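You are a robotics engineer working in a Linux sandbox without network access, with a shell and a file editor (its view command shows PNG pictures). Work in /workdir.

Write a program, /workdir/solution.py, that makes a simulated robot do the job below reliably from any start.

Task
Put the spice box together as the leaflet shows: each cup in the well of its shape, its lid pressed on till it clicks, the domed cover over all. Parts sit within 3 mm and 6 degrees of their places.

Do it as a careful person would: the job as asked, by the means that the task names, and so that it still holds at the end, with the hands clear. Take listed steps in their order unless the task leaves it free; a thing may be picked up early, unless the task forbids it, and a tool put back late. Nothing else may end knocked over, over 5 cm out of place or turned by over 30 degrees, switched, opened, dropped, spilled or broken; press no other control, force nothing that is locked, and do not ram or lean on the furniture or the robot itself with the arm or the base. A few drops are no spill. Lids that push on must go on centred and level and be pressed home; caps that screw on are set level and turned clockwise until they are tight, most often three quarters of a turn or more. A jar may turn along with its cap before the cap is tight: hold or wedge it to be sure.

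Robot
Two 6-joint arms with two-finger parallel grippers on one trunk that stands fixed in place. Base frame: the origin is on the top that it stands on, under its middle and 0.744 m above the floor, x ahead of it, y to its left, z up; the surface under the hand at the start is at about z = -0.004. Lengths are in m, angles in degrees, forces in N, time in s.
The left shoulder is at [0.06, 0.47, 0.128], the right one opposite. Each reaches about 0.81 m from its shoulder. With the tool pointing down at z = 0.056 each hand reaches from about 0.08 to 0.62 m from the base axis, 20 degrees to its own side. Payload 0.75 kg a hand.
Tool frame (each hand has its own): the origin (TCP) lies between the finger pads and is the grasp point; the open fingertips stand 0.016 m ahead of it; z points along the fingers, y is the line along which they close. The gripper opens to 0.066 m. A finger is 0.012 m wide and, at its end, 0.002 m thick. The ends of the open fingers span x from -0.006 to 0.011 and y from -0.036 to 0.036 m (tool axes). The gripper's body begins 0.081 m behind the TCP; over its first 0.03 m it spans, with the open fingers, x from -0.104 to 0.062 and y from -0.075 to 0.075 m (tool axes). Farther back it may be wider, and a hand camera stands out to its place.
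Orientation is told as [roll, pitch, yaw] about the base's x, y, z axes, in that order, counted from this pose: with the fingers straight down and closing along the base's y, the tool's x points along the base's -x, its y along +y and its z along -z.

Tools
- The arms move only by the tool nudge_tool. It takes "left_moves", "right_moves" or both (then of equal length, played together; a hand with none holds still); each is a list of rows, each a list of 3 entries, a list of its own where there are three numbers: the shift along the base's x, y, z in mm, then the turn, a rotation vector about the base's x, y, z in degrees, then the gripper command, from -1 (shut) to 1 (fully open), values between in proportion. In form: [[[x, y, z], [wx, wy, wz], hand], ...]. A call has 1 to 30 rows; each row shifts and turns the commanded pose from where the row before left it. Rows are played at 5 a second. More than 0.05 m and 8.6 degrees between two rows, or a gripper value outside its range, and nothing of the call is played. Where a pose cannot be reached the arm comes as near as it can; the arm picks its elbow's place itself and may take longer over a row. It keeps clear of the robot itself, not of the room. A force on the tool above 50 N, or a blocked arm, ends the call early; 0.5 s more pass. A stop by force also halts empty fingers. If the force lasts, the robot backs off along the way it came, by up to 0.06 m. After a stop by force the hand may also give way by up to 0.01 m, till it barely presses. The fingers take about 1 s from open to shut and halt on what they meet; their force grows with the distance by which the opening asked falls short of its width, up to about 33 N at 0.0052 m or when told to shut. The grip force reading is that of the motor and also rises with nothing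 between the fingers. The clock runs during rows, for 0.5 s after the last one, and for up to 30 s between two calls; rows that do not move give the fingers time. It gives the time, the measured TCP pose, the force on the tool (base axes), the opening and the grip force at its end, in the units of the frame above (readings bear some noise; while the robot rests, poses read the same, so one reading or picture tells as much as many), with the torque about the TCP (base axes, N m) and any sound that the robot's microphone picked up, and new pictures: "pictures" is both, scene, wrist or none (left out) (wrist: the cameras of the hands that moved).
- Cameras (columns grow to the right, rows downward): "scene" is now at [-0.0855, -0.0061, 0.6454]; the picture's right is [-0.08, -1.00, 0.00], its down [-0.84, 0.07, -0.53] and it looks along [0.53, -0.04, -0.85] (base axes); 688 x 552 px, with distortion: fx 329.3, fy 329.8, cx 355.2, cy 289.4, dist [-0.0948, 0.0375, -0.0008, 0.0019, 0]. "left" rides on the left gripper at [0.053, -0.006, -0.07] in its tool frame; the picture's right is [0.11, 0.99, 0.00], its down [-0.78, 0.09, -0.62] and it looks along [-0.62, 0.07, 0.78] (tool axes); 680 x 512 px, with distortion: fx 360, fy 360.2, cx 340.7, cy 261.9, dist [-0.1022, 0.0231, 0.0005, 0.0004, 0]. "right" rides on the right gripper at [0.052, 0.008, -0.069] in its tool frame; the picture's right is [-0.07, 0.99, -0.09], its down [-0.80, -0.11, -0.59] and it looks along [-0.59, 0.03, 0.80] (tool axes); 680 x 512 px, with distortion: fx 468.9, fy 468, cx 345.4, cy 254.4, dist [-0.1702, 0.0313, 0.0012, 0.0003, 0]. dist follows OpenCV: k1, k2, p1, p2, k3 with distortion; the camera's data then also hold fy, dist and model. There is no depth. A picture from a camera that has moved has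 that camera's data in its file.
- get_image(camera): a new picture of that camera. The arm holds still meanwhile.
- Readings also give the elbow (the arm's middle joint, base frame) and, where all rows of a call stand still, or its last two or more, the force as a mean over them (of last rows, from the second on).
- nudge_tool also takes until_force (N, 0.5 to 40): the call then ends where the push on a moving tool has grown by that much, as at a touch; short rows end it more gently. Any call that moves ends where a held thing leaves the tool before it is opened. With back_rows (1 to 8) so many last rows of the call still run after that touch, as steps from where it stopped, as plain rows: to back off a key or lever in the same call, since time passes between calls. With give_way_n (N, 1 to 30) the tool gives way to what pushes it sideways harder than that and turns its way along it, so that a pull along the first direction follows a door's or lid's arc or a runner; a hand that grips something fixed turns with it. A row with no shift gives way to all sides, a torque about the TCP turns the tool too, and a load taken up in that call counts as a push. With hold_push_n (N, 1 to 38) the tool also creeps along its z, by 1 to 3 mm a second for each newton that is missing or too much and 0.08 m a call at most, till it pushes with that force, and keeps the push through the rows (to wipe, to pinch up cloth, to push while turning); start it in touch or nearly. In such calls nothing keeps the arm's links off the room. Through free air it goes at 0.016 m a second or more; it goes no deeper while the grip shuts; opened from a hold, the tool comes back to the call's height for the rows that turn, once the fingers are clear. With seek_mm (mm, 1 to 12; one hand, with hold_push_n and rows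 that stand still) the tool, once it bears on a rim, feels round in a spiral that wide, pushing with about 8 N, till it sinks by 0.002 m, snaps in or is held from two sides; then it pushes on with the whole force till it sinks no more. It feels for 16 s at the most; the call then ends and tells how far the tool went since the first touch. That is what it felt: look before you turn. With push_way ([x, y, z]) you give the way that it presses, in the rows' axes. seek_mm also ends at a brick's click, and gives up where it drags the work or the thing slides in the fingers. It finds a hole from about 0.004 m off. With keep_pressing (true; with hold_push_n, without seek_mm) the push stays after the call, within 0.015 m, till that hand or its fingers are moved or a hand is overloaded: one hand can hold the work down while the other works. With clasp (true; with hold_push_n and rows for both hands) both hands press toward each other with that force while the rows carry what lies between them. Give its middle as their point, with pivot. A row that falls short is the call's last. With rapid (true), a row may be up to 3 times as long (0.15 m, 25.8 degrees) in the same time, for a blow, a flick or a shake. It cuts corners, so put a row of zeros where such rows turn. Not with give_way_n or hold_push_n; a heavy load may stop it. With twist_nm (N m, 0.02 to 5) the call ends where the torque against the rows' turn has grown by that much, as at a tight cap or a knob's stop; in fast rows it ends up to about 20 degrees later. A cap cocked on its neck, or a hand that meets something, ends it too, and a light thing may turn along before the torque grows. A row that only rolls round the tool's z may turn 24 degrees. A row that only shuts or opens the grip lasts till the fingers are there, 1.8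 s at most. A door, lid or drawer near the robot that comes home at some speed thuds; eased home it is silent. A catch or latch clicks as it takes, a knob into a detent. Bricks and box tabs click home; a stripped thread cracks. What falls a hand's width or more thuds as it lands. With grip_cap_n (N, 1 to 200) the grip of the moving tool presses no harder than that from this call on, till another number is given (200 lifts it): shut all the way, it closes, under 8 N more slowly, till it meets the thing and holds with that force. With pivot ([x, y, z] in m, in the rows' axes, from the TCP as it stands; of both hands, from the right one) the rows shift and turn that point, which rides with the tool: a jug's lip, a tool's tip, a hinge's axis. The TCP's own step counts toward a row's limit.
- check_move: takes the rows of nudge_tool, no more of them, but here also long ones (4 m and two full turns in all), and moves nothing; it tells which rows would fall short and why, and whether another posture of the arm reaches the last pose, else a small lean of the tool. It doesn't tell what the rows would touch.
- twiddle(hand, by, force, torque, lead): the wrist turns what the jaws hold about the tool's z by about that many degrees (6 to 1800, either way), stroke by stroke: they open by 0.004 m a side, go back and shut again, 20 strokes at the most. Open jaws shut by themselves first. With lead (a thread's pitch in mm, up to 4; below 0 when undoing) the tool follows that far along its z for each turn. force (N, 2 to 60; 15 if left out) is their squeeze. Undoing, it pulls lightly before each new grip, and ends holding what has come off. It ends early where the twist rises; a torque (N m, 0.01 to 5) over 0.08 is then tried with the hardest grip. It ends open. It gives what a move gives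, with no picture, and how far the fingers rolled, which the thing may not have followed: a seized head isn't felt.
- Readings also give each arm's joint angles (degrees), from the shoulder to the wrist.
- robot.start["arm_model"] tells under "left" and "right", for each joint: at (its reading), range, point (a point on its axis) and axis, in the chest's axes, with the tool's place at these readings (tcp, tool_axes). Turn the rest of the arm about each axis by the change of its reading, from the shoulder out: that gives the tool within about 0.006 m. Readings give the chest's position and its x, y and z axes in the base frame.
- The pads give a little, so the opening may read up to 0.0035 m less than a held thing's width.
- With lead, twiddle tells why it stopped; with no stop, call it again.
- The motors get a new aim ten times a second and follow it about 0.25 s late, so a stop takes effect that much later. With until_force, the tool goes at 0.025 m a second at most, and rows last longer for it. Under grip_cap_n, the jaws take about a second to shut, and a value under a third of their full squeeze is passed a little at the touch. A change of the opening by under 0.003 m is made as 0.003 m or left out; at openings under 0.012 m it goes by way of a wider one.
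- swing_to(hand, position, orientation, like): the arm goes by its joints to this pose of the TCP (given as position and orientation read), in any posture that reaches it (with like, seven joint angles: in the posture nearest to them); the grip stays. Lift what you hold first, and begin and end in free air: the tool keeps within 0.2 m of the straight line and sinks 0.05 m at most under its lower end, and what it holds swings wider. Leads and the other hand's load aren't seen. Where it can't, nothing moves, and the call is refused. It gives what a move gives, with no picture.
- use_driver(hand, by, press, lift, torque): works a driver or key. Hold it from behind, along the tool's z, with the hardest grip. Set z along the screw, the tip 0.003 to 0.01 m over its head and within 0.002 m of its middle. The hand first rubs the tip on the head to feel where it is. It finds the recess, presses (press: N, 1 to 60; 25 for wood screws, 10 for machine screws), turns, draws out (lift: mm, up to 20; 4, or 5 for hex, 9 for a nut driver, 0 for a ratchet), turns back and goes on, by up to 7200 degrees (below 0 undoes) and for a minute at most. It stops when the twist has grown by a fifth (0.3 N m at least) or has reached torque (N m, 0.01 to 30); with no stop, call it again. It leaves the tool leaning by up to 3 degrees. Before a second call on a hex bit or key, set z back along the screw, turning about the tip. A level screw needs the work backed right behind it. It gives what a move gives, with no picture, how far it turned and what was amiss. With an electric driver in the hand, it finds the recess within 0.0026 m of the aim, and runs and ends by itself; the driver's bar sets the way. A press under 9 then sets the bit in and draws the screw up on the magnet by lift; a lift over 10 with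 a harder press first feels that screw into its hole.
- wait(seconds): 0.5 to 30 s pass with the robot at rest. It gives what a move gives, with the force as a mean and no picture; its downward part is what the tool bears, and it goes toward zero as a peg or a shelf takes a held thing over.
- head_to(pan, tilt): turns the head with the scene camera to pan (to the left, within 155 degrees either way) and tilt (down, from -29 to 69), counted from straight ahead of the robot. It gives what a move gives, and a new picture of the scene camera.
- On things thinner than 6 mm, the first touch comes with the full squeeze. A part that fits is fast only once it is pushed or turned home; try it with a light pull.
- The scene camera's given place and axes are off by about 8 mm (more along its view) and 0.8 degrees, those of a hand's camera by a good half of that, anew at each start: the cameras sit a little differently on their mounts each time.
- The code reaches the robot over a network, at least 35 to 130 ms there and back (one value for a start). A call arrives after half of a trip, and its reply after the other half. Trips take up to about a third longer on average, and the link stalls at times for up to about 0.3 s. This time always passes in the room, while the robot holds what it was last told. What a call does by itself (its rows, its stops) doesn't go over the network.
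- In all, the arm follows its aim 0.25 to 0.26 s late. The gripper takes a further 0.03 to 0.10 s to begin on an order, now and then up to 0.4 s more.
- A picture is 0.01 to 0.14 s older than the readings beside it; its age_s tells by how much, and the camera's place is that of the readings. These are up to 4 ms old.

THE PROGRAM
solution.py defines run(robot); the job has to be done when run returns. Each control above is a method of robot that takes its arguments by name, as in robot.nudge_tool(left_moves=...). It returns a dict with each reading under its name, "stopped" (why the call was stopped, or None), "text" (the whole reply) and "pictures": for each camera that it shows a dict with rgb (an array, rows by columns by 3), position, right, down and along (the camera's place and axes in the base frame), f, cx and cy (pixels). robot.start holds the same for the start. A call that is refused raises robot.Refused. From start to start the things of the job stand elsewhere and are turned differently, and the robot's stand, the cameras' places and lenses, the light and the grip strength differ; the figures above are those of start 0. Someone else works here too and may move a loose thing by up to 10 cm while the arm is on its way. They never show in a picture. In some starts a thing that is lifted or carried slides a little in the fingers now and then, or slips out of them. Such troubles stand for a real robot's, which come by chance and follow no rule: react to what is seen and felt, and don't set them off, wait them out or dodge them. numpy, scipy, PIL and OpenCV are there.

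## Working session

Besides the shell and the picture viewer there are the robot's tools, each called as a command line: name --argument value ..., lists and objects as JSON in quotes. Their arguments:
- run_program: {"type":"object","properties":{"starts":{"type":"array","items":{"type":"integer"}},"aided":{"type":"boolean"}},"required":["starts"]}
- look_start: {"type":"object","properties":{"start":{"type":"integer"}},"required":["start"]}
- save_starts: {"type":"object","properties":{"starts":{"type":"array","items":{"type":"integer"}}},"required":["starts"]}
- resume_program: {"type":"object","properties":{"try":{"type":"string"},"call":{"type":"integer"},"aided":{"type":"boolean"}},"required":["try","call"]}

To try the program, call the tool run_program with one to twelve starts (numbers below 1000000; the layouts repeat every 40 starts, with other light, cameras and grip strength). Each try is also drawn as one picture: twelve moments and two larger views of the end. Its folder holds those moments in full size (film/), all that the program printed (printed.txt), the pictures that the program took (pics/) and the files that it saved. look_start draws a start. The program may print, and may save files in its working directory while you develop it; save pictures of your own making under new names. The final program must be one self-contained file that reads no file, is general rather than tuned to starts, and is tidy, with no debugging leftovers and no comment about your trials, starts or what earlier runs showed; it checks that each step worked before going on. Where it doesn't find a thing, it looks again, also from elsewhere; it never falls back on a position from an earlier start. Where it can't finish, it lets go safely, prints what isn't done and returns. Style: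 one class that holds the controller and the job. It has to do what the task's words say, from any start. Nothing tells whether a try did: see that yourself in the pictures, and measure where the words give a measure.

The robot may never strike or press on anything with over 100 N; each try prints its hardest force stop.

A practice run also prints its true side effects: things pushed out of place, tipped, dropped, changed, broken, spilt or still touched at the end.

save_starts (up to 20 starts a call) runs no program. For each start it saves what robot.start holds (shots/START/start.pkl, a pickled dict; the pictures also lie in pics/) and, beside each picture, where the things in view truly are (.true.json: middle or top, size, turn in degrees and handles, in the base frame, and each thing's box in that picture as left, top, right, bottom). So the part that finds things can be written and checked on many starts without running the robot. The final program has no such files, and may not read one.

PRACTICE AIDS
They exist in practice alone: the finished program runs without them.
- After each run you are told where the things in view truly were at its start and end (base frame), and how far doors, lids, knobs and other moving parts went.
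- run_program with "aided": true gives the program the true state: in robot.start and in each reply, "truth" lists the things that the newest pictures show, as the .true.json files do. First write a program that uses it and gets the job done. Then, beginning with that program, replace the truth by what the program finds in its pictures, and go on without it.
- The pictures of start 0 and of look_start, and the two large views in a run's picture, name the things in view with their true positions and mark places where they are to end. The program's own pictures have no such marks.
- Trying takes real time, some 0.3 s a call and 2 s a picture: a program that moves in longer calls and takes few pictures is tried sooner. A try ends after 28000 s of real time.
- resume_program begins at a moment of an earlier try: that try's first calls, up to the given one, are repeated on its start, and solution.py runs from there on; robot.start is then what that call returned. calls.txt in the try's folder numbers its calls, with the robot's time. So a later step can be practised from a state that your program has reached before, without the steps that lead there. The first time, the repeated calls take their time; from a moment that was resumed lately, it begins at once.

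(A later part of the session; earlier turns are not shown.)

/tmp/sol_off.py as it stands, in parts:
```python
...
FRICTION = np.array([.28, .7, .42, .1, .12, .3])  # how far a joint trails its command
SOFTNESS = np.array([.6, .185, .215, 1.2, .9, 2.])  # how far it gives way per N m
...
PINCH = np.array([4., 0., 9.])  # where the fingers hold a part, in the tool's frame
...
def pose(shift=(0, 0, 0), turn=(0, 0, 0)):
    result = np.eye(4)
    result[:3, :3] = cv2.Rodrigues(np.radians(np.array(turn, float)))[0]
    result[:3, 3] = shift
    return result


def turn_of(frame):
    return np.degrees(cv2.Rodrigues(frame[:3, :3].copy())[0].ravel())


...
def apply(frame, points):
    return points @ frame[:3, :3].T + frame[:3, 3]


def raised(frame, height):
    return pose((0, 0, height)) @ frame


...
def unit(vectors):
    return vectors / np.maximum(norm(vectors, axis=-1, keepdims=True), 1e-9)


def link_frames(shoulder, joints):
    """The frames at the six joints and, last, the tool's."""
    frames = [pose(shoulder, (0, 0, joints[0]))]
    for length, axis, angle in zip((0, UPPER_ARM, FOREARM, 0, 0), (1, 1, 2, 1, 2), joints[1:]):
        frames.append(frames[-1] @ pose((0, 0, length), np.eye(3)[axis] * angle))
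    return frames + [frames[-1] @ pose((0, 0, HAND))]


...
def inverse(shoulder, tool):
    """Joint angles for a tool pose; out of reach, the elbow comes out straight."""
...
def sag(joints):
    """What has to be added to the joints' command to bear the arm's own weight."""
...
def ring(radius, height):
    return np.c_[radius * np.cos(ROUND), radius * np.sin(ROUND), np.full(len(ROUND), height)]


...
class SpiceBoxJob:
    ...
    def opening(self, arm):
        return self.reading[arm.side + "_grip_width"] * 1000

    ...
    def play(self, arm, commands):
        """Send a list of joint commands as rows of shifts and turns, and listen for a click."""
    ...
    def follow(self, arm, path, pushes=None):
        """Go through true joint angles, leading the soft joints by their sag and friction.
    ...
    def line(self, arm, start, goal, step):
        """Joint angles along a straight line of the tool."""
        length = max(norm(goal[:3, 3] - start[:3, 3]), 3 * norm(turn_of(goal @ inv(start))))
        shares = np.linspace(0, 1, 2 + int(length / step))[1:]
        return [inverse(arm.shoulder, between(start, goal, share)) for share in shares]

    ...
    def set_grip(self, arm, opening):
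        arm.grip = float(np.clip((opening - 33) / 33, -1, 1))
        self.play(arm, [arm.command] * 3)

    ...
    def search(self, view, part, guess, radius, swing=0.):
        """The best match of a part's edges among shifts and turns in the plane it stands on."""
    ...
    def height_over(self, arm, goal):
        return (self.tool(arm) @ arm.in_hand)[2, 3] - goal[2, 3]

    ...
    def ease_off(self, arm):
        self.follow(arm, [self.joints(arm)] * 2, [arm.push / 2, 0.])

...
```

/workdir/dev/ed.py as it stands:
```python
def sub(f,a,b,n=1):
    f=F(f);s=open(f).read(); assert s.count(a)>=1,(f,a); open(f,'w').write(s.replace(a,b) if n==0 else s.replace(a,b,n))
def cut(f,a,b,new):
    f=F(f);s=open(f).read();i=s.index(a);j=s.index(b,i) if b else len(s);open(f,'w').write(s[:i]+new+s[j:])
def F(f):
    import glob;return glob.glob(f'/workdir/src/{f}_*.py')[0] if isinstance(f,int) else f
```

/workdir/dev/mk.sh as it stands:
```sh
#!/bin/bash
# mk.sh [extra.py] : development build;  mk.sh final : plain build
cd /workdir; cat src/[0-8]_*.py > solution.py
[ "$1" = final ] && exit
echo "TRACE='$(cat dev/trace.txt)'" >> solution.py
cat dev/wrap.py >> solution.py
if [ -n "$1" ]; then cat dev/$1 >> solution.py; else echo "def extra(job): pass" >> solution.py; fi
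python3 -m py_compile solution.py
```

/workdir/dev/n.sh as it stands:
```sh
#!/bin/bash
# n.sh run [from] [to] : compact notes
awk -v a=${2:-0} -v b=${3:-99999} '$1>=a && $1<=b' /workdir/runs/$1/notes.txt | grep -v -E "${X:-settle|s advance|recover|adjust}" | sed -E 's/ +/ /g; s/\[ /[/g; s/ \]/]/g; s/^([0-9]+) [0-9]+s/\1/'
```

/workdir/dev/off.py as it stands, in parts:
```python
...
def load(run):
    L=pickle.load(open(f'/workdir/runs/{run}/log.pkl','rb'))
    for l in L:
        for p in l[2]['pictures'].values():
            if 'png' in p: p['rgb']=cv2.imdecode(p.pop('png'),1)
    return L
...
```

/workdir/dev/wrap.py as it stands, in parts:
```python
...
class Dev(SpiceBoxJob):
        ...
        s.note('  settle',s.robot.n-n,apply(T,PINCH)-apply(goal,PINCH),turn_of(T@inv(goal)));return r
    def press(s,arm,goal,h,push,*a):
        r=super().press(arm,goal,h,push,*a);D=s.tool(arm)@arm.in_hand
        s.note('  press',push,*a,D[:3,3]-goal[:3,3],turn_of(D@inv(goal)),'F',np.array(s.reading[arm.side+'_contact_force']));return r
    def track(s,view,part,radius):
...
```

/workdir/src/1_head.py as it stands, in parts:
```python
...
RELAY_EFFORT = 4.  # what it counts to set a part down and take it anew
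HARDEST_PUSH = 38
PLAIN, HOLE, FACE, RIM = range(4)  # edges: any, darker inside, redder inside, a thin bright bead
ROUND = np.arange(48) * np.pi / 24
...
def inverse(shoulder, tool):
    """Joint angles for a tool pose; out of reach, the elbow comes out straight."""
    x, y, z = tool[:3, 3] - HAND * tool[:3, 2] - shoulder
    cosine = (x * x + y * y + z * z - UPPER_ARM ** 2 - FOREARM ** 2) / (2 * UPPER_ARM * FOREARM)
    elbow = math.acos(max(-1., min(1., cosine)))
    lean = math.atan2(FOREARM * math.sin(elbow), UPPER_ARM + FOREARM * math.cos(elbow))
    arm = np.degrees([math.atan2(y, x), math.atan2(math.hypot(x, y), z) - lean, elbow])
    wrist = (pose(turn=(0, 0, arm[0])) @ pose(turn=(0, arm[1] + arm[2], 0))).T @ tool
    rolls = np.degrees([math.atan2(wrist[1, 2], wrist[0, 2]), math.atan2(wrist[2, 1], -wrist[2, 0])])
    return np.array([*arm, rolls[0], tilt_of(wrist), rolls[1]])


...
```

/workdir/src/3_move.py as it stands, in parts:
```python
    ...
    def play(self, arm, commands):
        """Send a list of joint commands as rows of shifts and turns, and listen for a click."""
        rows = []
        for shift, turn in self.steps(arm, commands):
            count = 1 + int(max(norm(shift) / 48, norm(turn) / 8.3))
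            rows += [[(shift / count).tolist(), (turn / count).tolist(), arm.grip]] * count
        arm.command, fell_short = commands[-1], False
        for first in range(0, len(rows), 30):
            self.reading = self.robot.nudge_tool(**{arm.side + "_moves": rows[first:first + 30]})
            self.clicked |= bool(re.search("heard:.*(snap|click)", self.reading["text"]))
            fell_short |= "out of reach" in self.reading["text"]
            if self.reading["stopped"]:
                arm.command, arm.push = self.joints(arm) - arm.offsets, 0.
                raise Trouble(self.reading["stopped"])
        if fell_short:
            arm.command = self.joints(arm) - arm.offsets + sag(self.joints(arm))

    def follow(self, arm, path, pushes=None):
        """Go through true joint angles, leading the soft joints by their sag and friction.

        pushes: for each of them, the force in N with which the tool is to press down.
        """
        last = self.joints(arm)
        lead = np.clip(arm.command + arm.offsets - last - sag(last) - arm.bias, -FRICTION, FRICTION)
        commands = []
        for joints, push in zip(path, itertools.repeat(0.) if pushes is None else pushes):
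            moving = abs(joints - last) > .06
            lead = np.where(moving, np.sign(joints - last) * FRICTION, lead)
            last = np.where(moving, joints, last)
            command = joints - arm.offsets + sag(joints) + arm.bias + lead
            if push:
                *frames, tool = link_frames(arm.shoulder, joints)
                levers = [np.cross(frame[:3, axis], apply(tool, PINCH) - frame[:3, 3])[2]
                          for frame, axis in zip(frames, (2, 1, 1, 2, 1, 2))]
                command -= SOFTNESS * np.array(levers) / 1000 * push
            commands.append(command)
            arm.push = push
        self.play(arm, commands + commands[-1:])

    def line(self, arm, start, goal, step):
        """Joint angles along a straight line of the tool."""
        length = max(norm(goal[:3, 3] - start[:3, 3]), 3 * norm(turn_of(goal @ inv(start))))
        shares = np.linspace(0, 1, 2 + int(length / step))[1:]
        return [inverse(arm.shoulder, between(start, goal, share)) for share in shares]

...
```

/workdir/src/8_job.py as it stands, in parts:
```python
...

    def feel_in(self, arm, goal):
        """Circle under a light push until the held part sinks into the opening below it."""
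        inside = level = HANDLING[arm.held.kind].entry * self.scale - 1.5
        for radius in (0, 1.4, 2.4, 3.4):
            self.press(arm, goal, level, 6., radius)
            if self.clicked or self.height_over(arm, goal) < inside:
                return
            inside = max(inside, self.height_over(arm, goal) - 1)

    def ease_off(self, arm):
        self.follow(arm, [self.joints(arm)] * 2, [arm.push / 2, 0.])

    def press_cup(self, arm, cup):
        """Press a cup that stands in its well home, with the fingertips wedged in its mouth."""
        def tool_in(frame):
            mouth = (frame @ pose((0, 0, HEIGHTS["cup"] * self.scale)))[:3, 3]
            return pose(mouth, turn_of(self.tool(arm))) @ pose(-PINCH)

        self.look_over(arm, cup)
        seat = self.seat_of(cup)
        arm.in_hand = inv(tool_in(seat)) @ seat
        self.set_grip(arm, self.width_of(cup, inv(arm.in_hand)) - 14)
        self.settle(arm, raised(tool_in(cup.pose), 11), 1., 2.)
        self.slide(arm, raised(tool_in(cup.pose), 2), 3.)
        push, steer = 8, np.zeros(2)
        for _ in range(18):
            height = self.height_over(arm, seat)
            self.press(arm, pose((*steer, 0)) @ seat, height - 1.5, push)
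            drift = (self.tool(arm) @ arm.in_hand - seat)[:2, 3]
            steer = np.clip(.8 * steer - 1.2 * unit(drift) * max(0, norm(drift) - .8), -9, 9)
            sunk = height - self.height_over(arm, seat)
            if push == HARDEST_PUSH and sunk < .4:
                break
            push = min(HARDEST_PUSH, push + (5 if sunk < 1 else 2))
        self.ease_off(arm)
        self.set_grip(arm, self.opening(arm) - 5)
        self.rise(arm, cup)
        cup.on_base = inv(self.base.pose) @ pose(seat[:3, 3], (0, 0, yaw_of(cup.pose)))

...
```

```bash
cd /workdir/dev && X="settle|s advance|recover|adjust|track|CHECK|held|check_seated" ./n.sh 017_start5 | sed -E 's/\] \[[^]]*\] F/] F/' | cut -c1-90
```

```text
135 PLAN square cup right e1.1 lean-0 final [307.9 -66.4] [308.1 -65.2] 4.7s
136 press_cup right square cup
137 seat look_over q0.91 [0.8 2. 7.3]
141 press 8 [0.7 1.9 1.6] F [5.9 12.7 4.4]
142 press 10 [1.2 3.1 0.8] F [-1. -0.9 12.]
143 press 15 [1.5 4.1 0.8] F [6.5 14.4 10.]
144 press 20 [1.6 4.3 0.6] F [2.1 5.4 21.4]
145 press 25 [1.5 4.2 0.4] F [1.2 2.8 24.7]
146 press 30 [1.4 4. 0.2] F [3.8 8. 28.7]
147 press 35 [1.3 3.6 0.1] F [-2.9 -3.2 29.9]
148 press 38 [1.1 3.5 -0.3] F [-3.8 -6.3 31.9]
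154 seat look_over q0.90 [0.5 1.7 5.3]
154 !! advance the square cup is not quite home
160 PLAN square cup right e0.2 lean-0 final [308.4 -65.7] [308.2 -65.2] 0.9s
181 press 6.0 0 [0. 0.5 10.4] F [-3.7 -5.2 7.2]
182 press 6.0 1.4 [0.1 0.5 10.1] F [-2.6 -6.7 4.9]
183 press 6.0 2.4 [-0.7 -0.6 9.8] F [-6.1 -10.5 6.2]
184 press 6.0 3.4 [-0.5 -0.5 9.] F [-5.8 -10.4 4.7]
185 press 11 [-0.4 -0.3 7.5] F [1.4 2.2 16.6]
187 seat put_in q0.50 [0.7 7.2 1.2]
196 PLAN square cup right e0.2 lean-0 final [304.2 -69.5] [304.8 -69.8] 1.0s
197 press_cup right square cup
198 seat look_over q0.79 [0.8 7.5 0.7]
202 press 8 [0.8 0.5 7.1] F [7.3 10.8 4.2]
203 press 10 [0.9 0.4 6.6] F [-3.2 -6.2 11.8]
204 press 15 [1. 0.4 5.9] F [1.3 0. 17.2]
205 press 20 [0.2 -0.2 3.5] F [0. 1. 18.9]
206 press 22 [0.2 -0.1 3.4] F [2.2 2.8 25.6]
207 press 27 [0.5 -0.3 1.2] F [-1.5 -3.9 24.]
208 press 29 [0.5 -0.3 1.1] F [-3.7 -7.1 26.5]
209 press 34 [0.5 -0.3 0.2] F [-2. -6.4 30.4]
210 press 38 [0.4 -0.1 -2.] F [-1.5 -3.2 31.3]
211 press 38 [0.2 -0.1 -2.4] F [3.2 5.3 39.7]
217 seat look_over q0.85 [0.5 0.7 0.9]
217 sits square cup q0.88/127 [-0.1 0.3 0.2] [0.1 -0. -0.]
222 PLAN round cup right e0.2 lean-0 final [176.1 -69.6] [306.8 -136.7] 1.1s
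240 press 6.0 0 [0.1 0. 8.6] F [4.9 5. 7.2]
241 press 11 [0.2 0. 7.5] F [1.1 -0.4 15.5]
243 seat put_in q0.81 [0.1 7.6 0.3]
252 PLAN round cup right e0.1 lean-0 final [306.6 -137.3] [306.5 -137.3] 1.0s
253 press_cup right round cup
254 seat look_over q0.88 [0.1 7.7 0.4]
258 press 8 [0. 0.3 10.8] F [-4.9 -7.7 8.9]
259 press 13 [0.9 1.5 8.6] F [-0.6 -0.4 12.2]
260 press 15 [1.2 2.3 8.] F [4.4 7.2 16.3]
261 press 20 [1.4 2.2 6.1] F [2.6 5.3 19.3]
262 press 22 [1.3 2. 6.] F [5. 7.1 23.5]
263 press 27 [1.2 1.8 5.7] F [3.2 5.1 26.1]
264 press 32 [0.8 1.8 3.4] F [2.4 3.3 27.5]
265 press 34 [0.7 1.5 3.] F [-3. -5.2 30.3]
266 press 38 [0.5 1.3 3.] F [-2.6 -6.1 31.]
272 seat look_over q0.90 [0.7 1.5 2.5]
272 sits round cup q0.85/116 [0.3 0.5 0.2] [0.2 -0.1 0.]
277 PLAN oval cup right e1.5 lean12 final [218.5 85.9] [369.5 -69.2] 0.9s
293 press 6.0 0 [0.2 0.3 7.7] F [-2.3 -1.6 7.6]
294 press 11 [0.1 0.3 7.4] F [-1.2 -2.2 16.]
296 seat put_in q0.88 [0.4 7.4 0.8]
305 PLAN oval cup right e0.4 lean-0 final [370.2 -68.4] [369.9 -68.4] 0.9s
306 press_cup right oval cup
307 seat look_over q0.90 [0.2 7.3 0.4]
313 press 8 [-0.4 0.4 8.5] F [-8.5 -8.6 7.3]
314 press 10 [-0.1 0.8 7.9] F [8.6 10.8 6.]
315 press 15 [-0.8 0.9 4.9] F [0.4 0.5 15.]
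316 press 17 [-1.1 1.4 3.6] F [1.1 1.7 18.4]
317 press 19 [-1.2 2. 3.4] F [-2.7 -0.9 19.5]
318 press 24 [-1.9 1.8 2.8] F [-4.8 -5. 21.7]
319 press 29 [-2.2 1.4 0.2] F [-1.5 0.8 24.4]
320 press 31 [-2.3 1. -0.1] F [-8.6 -9.2 27.6]
321 press 36 [-2.1 0.9 -0.3] F [-8.2 -9.4 32.1]
322 press 38 [-1.9 0.7 -0.4] F [-4.9 -6.8 32.9]
328 seat look_over q0.92 [0.4 0.4 2.2]
328 sits oval cup q0.93/126 [-0.1 0.1 0.1] [0.1 0. -0.1]
330 real 253
```

```bash
cd /workdir/dev && python3 - <<'EOF'
from ed import *
cut(3,"    def follow","    def line",'''    def follow(self, arm, path, forces=None):
        """Go through true joint angles, leading the soft joints by their sag and friction.

        forces: for each of them, the force in N with which the fingers are to press.
        """
        last = self.joints(arm)
        lead = np.clip(arm.command + arm.offsets - last - sag(last) - arm.bias, -FRICTION, FRICTION)
        commands = []
        for joints, force in zip(path, forces or np.zeros((len(path), 3))):
            moving = abs(joints - last) > .06
            lead = np.where(moving, np.sign(joints - last) * FRICTION, lead)
            last = np.where(moving, joints, last)
            *frames, tool = link_frames(arm.shoulder, joints)
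            torques = [np.cross(frame[:3, axis], apply(tool, PINCH) - frame[:3, 3]) @ force / 1000
                       for frame, axis in zip(frames, (2, 1, 1, 2, 1, 2))]
            commands.append(joints - arm.offsets + sag(joints) + arm.bias + lead + SOFTNESS * torques)
            arm.force = force
        self.play(arm, commands + commands[-1:])

''')
sub(3,"arm.command, arm.push = self.joints(arm) - arm.offsets, 0.","arm.command, arm.force = self.joints(arm) - arm.offsets, np.zeros(3)")
sub(2,"push=0.","force=np.zeros(3)")
cut(8,"    def press(","    def feel_in",'''    def press(self, arm, goal, height, push, radius=0., sideways=(0, 0)):
        """Lower a part to a height over a goal and press it down, circling by a radius."""
        tool, force = raised(goal, height) @ inv(arm.in_hand), np.array([*sideways, -push])
        path = self.line(arm, self.tool(arm), tool, 1.5)
        shifts = [(0, 0, 0)] * 2 + (list(ring(radius, 0)[::6]) if radius else []) + [(0, 0, 0)]
        forces = [arm.force] * len(path) + [(arm.force + force) / 2] + [force] * (len(shifts) - 1)
        path += [inverse(arm.shoulder, pose(shift) @ tool) for shift in shifts]
        self.follow(arm, path, forces)

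''')
sub(8,"[arm.push / 2, 0.]","[arm.force / 2, np.zeros(3)]")
cut(8,"        push, steer = 8","        self.ease_off(arm)\n        self.set_grip(arm, self.opening(arm) - 5)",'''        push, steer = 8, np.zeros(2)
        for _ in range(20):
            height = self.height_over(arm, seat)
            self.press(arm, seat, height - 1.5, push, sideways=steer)
            drift = (self.tool(arm) @ arm.in_hand - seat)[:2, 3]
            steer = -unit(drift) * np.clip(2.5 * (norm(drift) - .6), 0, push / 4)
            stalled = self.height_over(arm, seat) > height - .5
            if push < 47 and self.reading[arm.side + "_contact_force"][2] < 37:
                push += 4 if stalled else 2
            elif stalled:
                break
''')
sub(1,"HARDEST_PUSH = 38\n","")
sub('/workdir/dev/wrap.py',"def press(s,arm,goal,h,push,*a):\n        r=super().press(arm,goal,h,push,*a)","def press(s,arm,goal,h,push,*a,**k):\n        r=super().press(arm,goal,h,push,*a,**k)")
sub('/workdir/dev/wrap.py',"D[:3,3]-goal[:3,3],turn_of(D@inv(goal)),'F'","D[:3,3]-goal[:3,3],'F'")
EOF
cat > sum.py <<'EOF'
"""sum.py NNN : one block per try"""
import sys,glob,re,pickle,numpy as np
for d in sorted(glob.glob(f'/workdir/runs/{sys.argv[1]}_start*'),key=lambda d:int(d.split('start')[-1])):
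    L=[re.sub(r' +',' ',l.strip()).replace('[ ','[').replace(' ]',']') for l in open(d+'/notes.txt')]
    C=pickle.load(open(d+'/log.pkl','rb'))[2]
    F=max(np.linalg.norm(c[3].get(s+'_contact_force',0)) for c in C for s in('left','right'))
    print('==',d.split('/')[-1],L[-1],'Fmax %.0f'%F,'checks',sum('CHECK' in l for l in L),'short',sum('out of reach' in l for l in L),'circles',sum(bool(re.search(r'press 6.0 [1-9]',l)) for l in L),'relays',sum('RELAY' in l for l in L))
    print('  seat',' '.join(re.sub(r'.*q0\.\d+ ','',l) for l in L if 'seat check_seated' in l))
    print('  snap',[L[i+1].split()[3] for i,l in enumerate(L) if 'snap' in l],'minq',{k:min(float(m[1]) for l in L if (m:=re.search(k+r'.* q([\d.]+)/',l))) for k in('held','track base')})
    for l in L:
        if '!! advance' in l or '!! survey' in l or ('TEXT' in l and not re.search('snap|out of reach|stopped',l)): print('  ',l[:120])
        m=re.search(r'(held \d+|track base) q\S+ \[([^]]*)\] \[([^]]*)\]',l)
        if m and (np.linalg.norm(np.array(m[2].split(),float))>3.5 or np.linalg.norm(np.array(m[3].split(),float))>5): print('    ',l[:100])
EOF
./mk.sh
```

```text
(no output)
```

run_program --starts '[5,6,3,8,10,11]' --aided true

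```text
start 5: the program ran to its end; ended at 709 s after 437 calls; force stops 0; side effects: sb cup hexagonal is still touched; picture: runs/018_start5/film.png
truly, at the start (base frame, m): spice box base middle [0.341, -0.096, 0.002], turned 92.0 degrees; round spice cup middle [0.175, -0.069, 0.011], turned 175.0 degrees; square spice cup middle [0.201, 0.275, 0.011], turned -109.0 degrees; hexagonal spice cup middle [0.344, 0.093, 0.011], turned -121.0 degrees; oval spice cup middle [0.217, 0.087, 0.011], turned 107.0 degrees; domed cover middle [0.365, -0.365, 0.043], turned 134.0 degrees; round copper lid middle [0.127, 0.049, 0.004], turned -119.0 degrees; square copper lid middle [0.183, -0.345, 0.004], turned 36.0 degrees; hexagonal copper lid middle [0.199, 0.335, 0.004], turned 95.0 degrees; oval copper lid middle [0.071, -0.28, 0.004], turned 151.0 degrees; leaflet middle [0.591, -0.026, 0.137], turned -84.0 degrees
truly, at the end (base frame, m): spice box base middle [0.341, -0.095, 0.002], turned 91.0 degrees; round spice cup middle [0.309, -0.128, 0.017], turned -105.0 degrees; square spice cup middle [0.307, -0.063, 0.016], turned 91.0 degrees; hexagonal spice cup middle [0.224, -0.471, 0.167], turned -180.0 degrees; oval spice cup middle [0.372, -0.061, 0.016], turned 137.0 degrees; domed cover middle [0.365, -0.365, 0.043], turned 134.0 degrees; round copper lid middle [0.127, 0.049, 0.004], turned -119.0 degrees; square copper lid middle [0.183, -0.345, 0.004], turned 36.0 degrees; hexagonal copper lid middle [0.199, 0.335, 0.004], turned 95.0 degrees; oval copper lid middle [0.071, -0.28, 0.004], turned 151.0 degrees
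the round cup does not go in
the base is not where it was
the base is not where it was
the base is not where it was
the base is not where it was
the base is not where it was
the base is not where it was
the base is not where it was
not done: ['hexagonal cup', 'square lid', 'round lid', 'oval lid', 'hexagonal lid', 'cover']

start 6: the program ran to its end; ended at 617 s after 455 calls; force stops 0; side effects: none; picture: runs/018_start6/film.png
truly, at the start (base frame, m): spice box base middle [0.232, 0.006, 0.006], turned -35.0 degrees; round spice cup middle [0.239, 0.284, 0.015], turned -23.0 degrees; square spice cup middle [0.312, 0.231, 0.015], turned 158.0 degrees; hexagonal spice cup middle [0.058, 0.147, 0.015], turned 103.0 degrees; oval spice cup middle [0.415, -0.025, 0.015], turned 26.0 degrees; domed cover middle [0.35, -0.286, 0.046], turned 85.0 degrees; round copper lid middle [0.069, -0.342, 0.008], turned -85.0 degrees; square copper lid middle [0.343, -0.144, 0.008], turned -118.0 degrees; hexagonal copper lid middle [0.2, -0.289, 0.008], turned -74.0 degrees; oval copper lid middle [0.118, 0.326, 0.008], turned -95.0 degrees; leaflet middle [0.559, -0.049, 0.132], turned -96.0 degrees
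truly, at the end (base frame, m): spice box base middle [0.232, 0.006, 0.006], turned -35.0 degrees; round spice cup middle [0.224, 0.05, 0.02], turned -42.0 degrees; square spice cup middle [0.277, 0.014, 0.02], turned 146.0 degrees; hexagonal spice cup middle [0.187, -0.003, 0.02], turned 26.0 degrees; oval spice cup middle [0.24, -0.038, 0.02], turned -170.0 degrees; domed cover middle [0.35, -0.286, 0.046], turned 85.0 degrees; round copper lid middle [0.069, -0.342, 0.008], turned -85.0 degrees; square copper lid middle [0.277, 0.014, 0.043], turned -34.0 degrees; hexagonal copper lid middle [0.2, -0.289, 0.008], turned -74.0 degrees; oval copper lid middle [0.118, 0.326, 0.008], turned -95.0 degrees
the right hand does not get where it should
the right hand does not get where it should
the right hand does not get where it should
the right hand does not get where it should
the right hand does not get where it should
the right hand does not get where it should
the right hand does not get where it should
not done: ['round lid', 'oval lid', 'hexagonal lid', 'cover']

start 3: the program ran to its end; ended at 463 s after 349 calls; force stops 0; side effects: sb lid square is still touched; picture: runs/018_start3/film.png
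truly, at the start (base frame, m): spice box base middle [0.094, 0.153, 0.003], turned -170.0 degrees; round spice cup middle [0.408, 0.281, 0.012], turned -170.0 degrees; square spice cup middle [0.277, 0.164, 0.012], turned -15.0 degrees; hexagonal spice cup middle [0.353, 0.341, 0.012], turned 170.0 degrees; oval spice cup middle [0.409, 0.084, 0.012], turned 163.0 degrees; domed cover middle [0.317, -0.162, 0.043], turned -171.0 degrees; round copper lid middle [0.244, 0.368, 0.005], turned 6.0 degrees; square copper lid middle [0.051, -0.143, 0.005], turned -24.0 degrees; hexagonal copper lid middle [0.21, 0.014, 0.005], turned -45.0 degrees; oval copper lid middle [-0.014, -0.171, 0.005], turned -16.0 degrees; leaflet middle [0.62, -0.04, 0.124], turned -101.0 degrees
truly, at the end (base frame, m): spice box base middle [0.093, 0.152, 0.003], turned -170.0 degrees; round spice cup middle [0.13, 0.126, 0.017], turned 140.0 degrees; square spice cup middle [0.068, 0.116, 0.018], turned 11.0 degrees; hexagonal spice cup middle [0.119, 0.188, 0.017], turned 131.0 degrees; oval spice cup middle [0.056, 0.178, 0.017], turned 55.0 degrees; domed cover middle [0.317, -0.162, 0.043], turned -171.0 degrees; round copper lid middle [0.244, 0.368, 0.005], turned 6.0 degrees; square copper lid middle [0.222, -0.469, 0.159], turned -134.0 degrees; hexagonal copper lid middle [0.21, 0.014, 0.005], turned -45.0 degrees; oval copper lid middle [-0.014, -0.171, 0.005], turned -16.0 degrees
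no free way for the right arm
no free way for the right arm
no free way for the right arm
no free way for the right arm
no free way for the right arm
no free way for the right arm
no free way for the right arm
not done: ['square lid', 'round lid', 'oval lid', 'hexagonal lid', 'cover']

start 8: the program ran to its end; ended at 734 s after 528 calls; force stops 0; side effects: none; picture: runs/018_start8/film.png
truly, at the start (base frame, m): spice box base middle [0.282, 0.104, 0.008], turned -87.0 degrees; round spice cup middle [0.184, 0.278, 0.017], turned -93.0 degrees; square spice cup middle [0.416, 0.029, 0.017], turned -30.0 degrees; hexagonal spice cup middle [0.412, 0.331, 0.017], turned -13.0 degrees; oval spice cup middle [0.367, 0.247, 0.017], turned -28.0 degrees; domed cover middle [0.397, -0.17, 0.049], turned -92.0 degrees; round copper lid middle [0.085, -0.126, 0.009], turned 58.0 degrees; square copper lid middle [0.446, 0.265, 0.009], turned -17.0 degrees; hexagonal copper lid middle [0.17, 0.01, 0.009], turned -117.0 degrees; oval copper lid middle [0.314, -0.291, 0.009], turned -20.0 degrees; leaflet middle [0.62, 0.148, 0.132], turned -98.0 degrees
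truly, at the end (base frame, m): spice box base middle [0.283, 0.103, 0.008], turned -88.0 degrees; round spice cup middle [0.315, 0.138, 0.022], turned -166.0 degrees; square spice cup middle [0.317, 0.072, 0.022], turned -87.0 degrees; hexagonal spice cup middle [0.248, 0.136, 0.022], turned -28.0 degrees; oval spice cup middle [0.251, 0.069, 0.022], turned -43.0 degrees; domed cover middle [0.283, 0.104, 0.058], turned -75.0 degrees; round copper lid middle [0.315, 0.138, 0.046], turned 137.0 degrees; square copper lid middle [0.317, 0.072, 0.046], turned 3.0 degrees; hexagonal copper lid middle [0.248, 0.136, 0.046], turned -87.0 degrees; oval copper lid middle [0.251, 0.069, 0.046], turned -45.0 degrees
the round cup is not quite home
not done: []

start 10: the program ran to its end; ended at 699 s after 513 calls; force stops 0; side effects: none; picture: runs/018_start10/film.png
truly, at the start (base frame, m): spice box base middle [0.353, 0.017, 0.008], turned -51.0 degrees; round spice cup middle [0.166, 0.06, 0.017], turned -176.0 degrees; square spice cup middle [0.37, 0.215, 0.017], turned 38.0 degrees; hexagonal spice cup middle [-0.002, 0.208, 0.017], turned 27.0 degrees; oval spice cup middle [0.018, 0.107, 0.017], turned 27.0 degrees; domed cover middle [0.419, -0.319, 0.05], turned -139.0 degrees; round copper lid middle [0.158, -0.096, 0.01], turned -98.0 degrees; square copper lid middle [0.179, 0.287, 0.01], turned -90.0 degrees; hexagonal copper lid middle [0.123, -0.183, 0.01], turned 106.0 degrees; oval copper lid middle [0.431, -0.187, 0.01], turned 54.0 degrees; leaflet middle [0.576, 0.125, 0.135], turned -83.0 degrees
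truly, at the end (base frame, m): spice box base middle [0.353, 0.016, 0.008], turned -51.0 degrees; round spice cup middle [0.358, 0.064, 0.022], turned -151.0 degrees; square spice cup middle [0.401, 0.011, 0.022], turned 39.0 degrees; hexagonal spice cup middle [0.306, 0.022, 0.022], turned 69.0 degrees; oval spice cup middle [0.348, -0.031, 0.022], turned 172.0 degrees; domed cover middle [0.352, 0.016, 0.059], turned -110.0 degrees; round copper lid middle [0.358, 0.064, 0.047], turned -58.0 degrees; square copper lid middle [0.401, 0.011, 0.047], turned 128.0 degrees; oval copper lid middle [0.348, -0.031, 0.047], turned 173.0 degrees
stopped in row 6 (left hand): the held thing left the tool; the commanded pose is now the measured one
not done: []

start 11: the program ran to its end; ended at 733 s after 547 calls; force stops 0; side effects: none; picture: runs/018_start11/film.png
truly, at the start (base frame, m): spice box base middle [0.371, -0.091, 0.0], turned 169.0 degrees; round spice cup middle [0.42, 0.07, 0.009], turned -45.0 degrees; square spice cup middle [0.383, 0.18, 0.009], turned -102.0 degrees; hexagonal spice cup middle [0.16, 0.149, 0.009], turned -44.0 degrees; oval spice cup middle [0.224, 0.274, 0.009], turned 145.0 degrees; domed cover middle [0.332, -0.371, 0.041], turned -175.0 degrees; round copper lid middle [0.157, -0.152, 0.002], turned -155.0 degrees; square copper lid middle [0.005, -0.223, 0.002], turned 14.0 degrees; hexagonal copper lid middle [0.118, -0.228, 0.002], turned -136.0 degrees; oval copper lid middle [0.174, 0.024, 0.002], turned 123.0 degrees; leaflet middle [0.605, -0.139, 0.126], turned -94.0 degrees
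truly, at the end (base frame, m): spice box base middle [0.368, -0.091, 0.0], turned 169.0 degrees; round spice cup middle [0.393, -0.129, 0.014], turned 5.0 degrees; square spice cup middle [0.33, -0.117, 0.014], turned -101.0 degrees; hexagonal spice cup middle [0.406, -0.066, 0.014], turned -11.0 degrees; oval spice cup middle [0.343, -0.052, 0.014], turned -147.0 degrees; domed cover middle [0.368, -0.091, 0.049], turned -141.0 degrees; oval copper lid middle [0.343, -0.052, 0.037], turned 33.0 degrees
not done: []
```

```bash
cd /workdir/dev && python3 sum.py 018
```

```text
== 018_start3 349 463s real 456 Fmax 41 checks 0 short 0 circles 0 relays 0
  seat [1.3 1.3 3.8] [0.4 0.5 0.3] [0.4 -0.3 0.6] [0.9 -0.6 0.9]
  snap [] minq {'held': 0.81, 'track base': 0.78}
     263 366s held 1 q0.97/138 [-0.2 -0.5 -4.7] [-0.8 0.3 0.2] pinch [4.7 0.4 15.6] w35.3
   328 453s !! advance no free way for the right arm
   332 455s !! advance no free way for the right arm
   335 455s !! advance no free way for the right arm
   338 455s !! advance no free way for the right arm
   341 455s !! advance no free way for the right arm
   344 455s !! advance no free way for the right arm
   347 455s !! advance no free way for the right arm
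== 018_start5 437 709s real 682 Fmax 41 checks 0 short 0 circles 4 relays 1
  seat [0.7 0.4 1.5] [0.6 1.4 2.8] [0.8 -0.7 0.9]
  snap [] minq {'held': 0.78, 'track base': 0.82}
   178 309s !! advance the round cup does not go in
   343 530s !! advance the base is not where it was
   358 558s !! advance the base is not where it was
   373 587s !! advance the base is not where it was
   388 615s !! advance the base is not where it was
   404 645s !! advance the base is not where it was
   420 674s !! advance the base is not where it was
   435 703s !! advance the base is not where it was
== 018_start6 455 617s real 617 Fmax 47 checks 1 short 41 circles 3 relays 0
  seat [0.4 0.4 1.1] [0.2 0.1 1.] [0.3 0.1 1.1] [0.9 0.5 0.8] [0.1 0.4 0.7]
  snap ['30'] minq {'held': 0.8, 'track base': 0.82}
     211 320s held 28 q0.92/142 [-0.2 0.5 -15.3] [0.1 0.5 0.8] pinch [1. 0.6 21.6] w29.8
   369 532s !! advance the right hand does not get where it should
   383 546s !! advance the right hand does not get where it should
   397 558s !! advance the right hand does not get where it should
   411 571s !! advance the right hand does not get where it should
   425 585s !! advance the right hand does not get where it should
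   439 598s !! advance the right hand does not get where it should
   453 612s !! advance the right hand does not get where it should
== 018_start8 528 734s real 709 Fmax 42 checks 0 short 0 circles 4 relays 0
  seat [0.4 0.3 0.6] [0.6 2.6 0.7] [0.2 1.7 0.6] [1. 1.2 0.2] [0.6 0.7 0.3] [0.1 0.4 0.8] [0.4 0.6 0.4] [0.5 -0.2 1.8] [0.3 0. 0.6] [2.2 -0. 0.5]
  snap ['17', '17', '6.0', '10'] minq {'held': 0.79, 'track base': 0.82}
   196 309s !! advance the round cup is not quite home
== 018_start10 513 699s real 709 Fmax 41 checks 0 short 0 circles 1 relays 0
  seat [0.3 1.3 0.4] [0.5 -0.3 0.4] [0.3 0. 2.3] [0.5 -0.1 0.3] [0.3 -0.1 0.4] [0.8 -0.7 1.7] [0.3 -0.1 1.8] [0.6 -1.1 1.6] [2.5 0. 0.8]
  snap ['24', '30', '24', '30'] minq {'held': 0.76, 'track base': 0.8}
   145 219s !! advance stopped in row 6 (left hand): the held thing left the tool; the commanded pose is now the measured o
     351 494s held 1 q0.86/88 [0.2 -0.2 0.3] [0.1 -0.2 6.1] pinch [4. -0.2 10.4] w12.2
== 018_start11 547 733s real 750 Fmax 40 checks 0 short 0 circles 0 relays 2
  seat [0.3 0.1 0.9] [0.3 -0.9 0.3] [0.6 0.9 1.6] [0.4 -0. 0.4] [0.1 0.2 0.7] [0.8 -0.8 0.4] [0.5 -0.1 1.6] [0.5 -0.9 1.] [1. -0.3 0.5]
  snap ['35', '30', '30', '24'] minq {'held': 0.78, 'track base': 0.79}
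```

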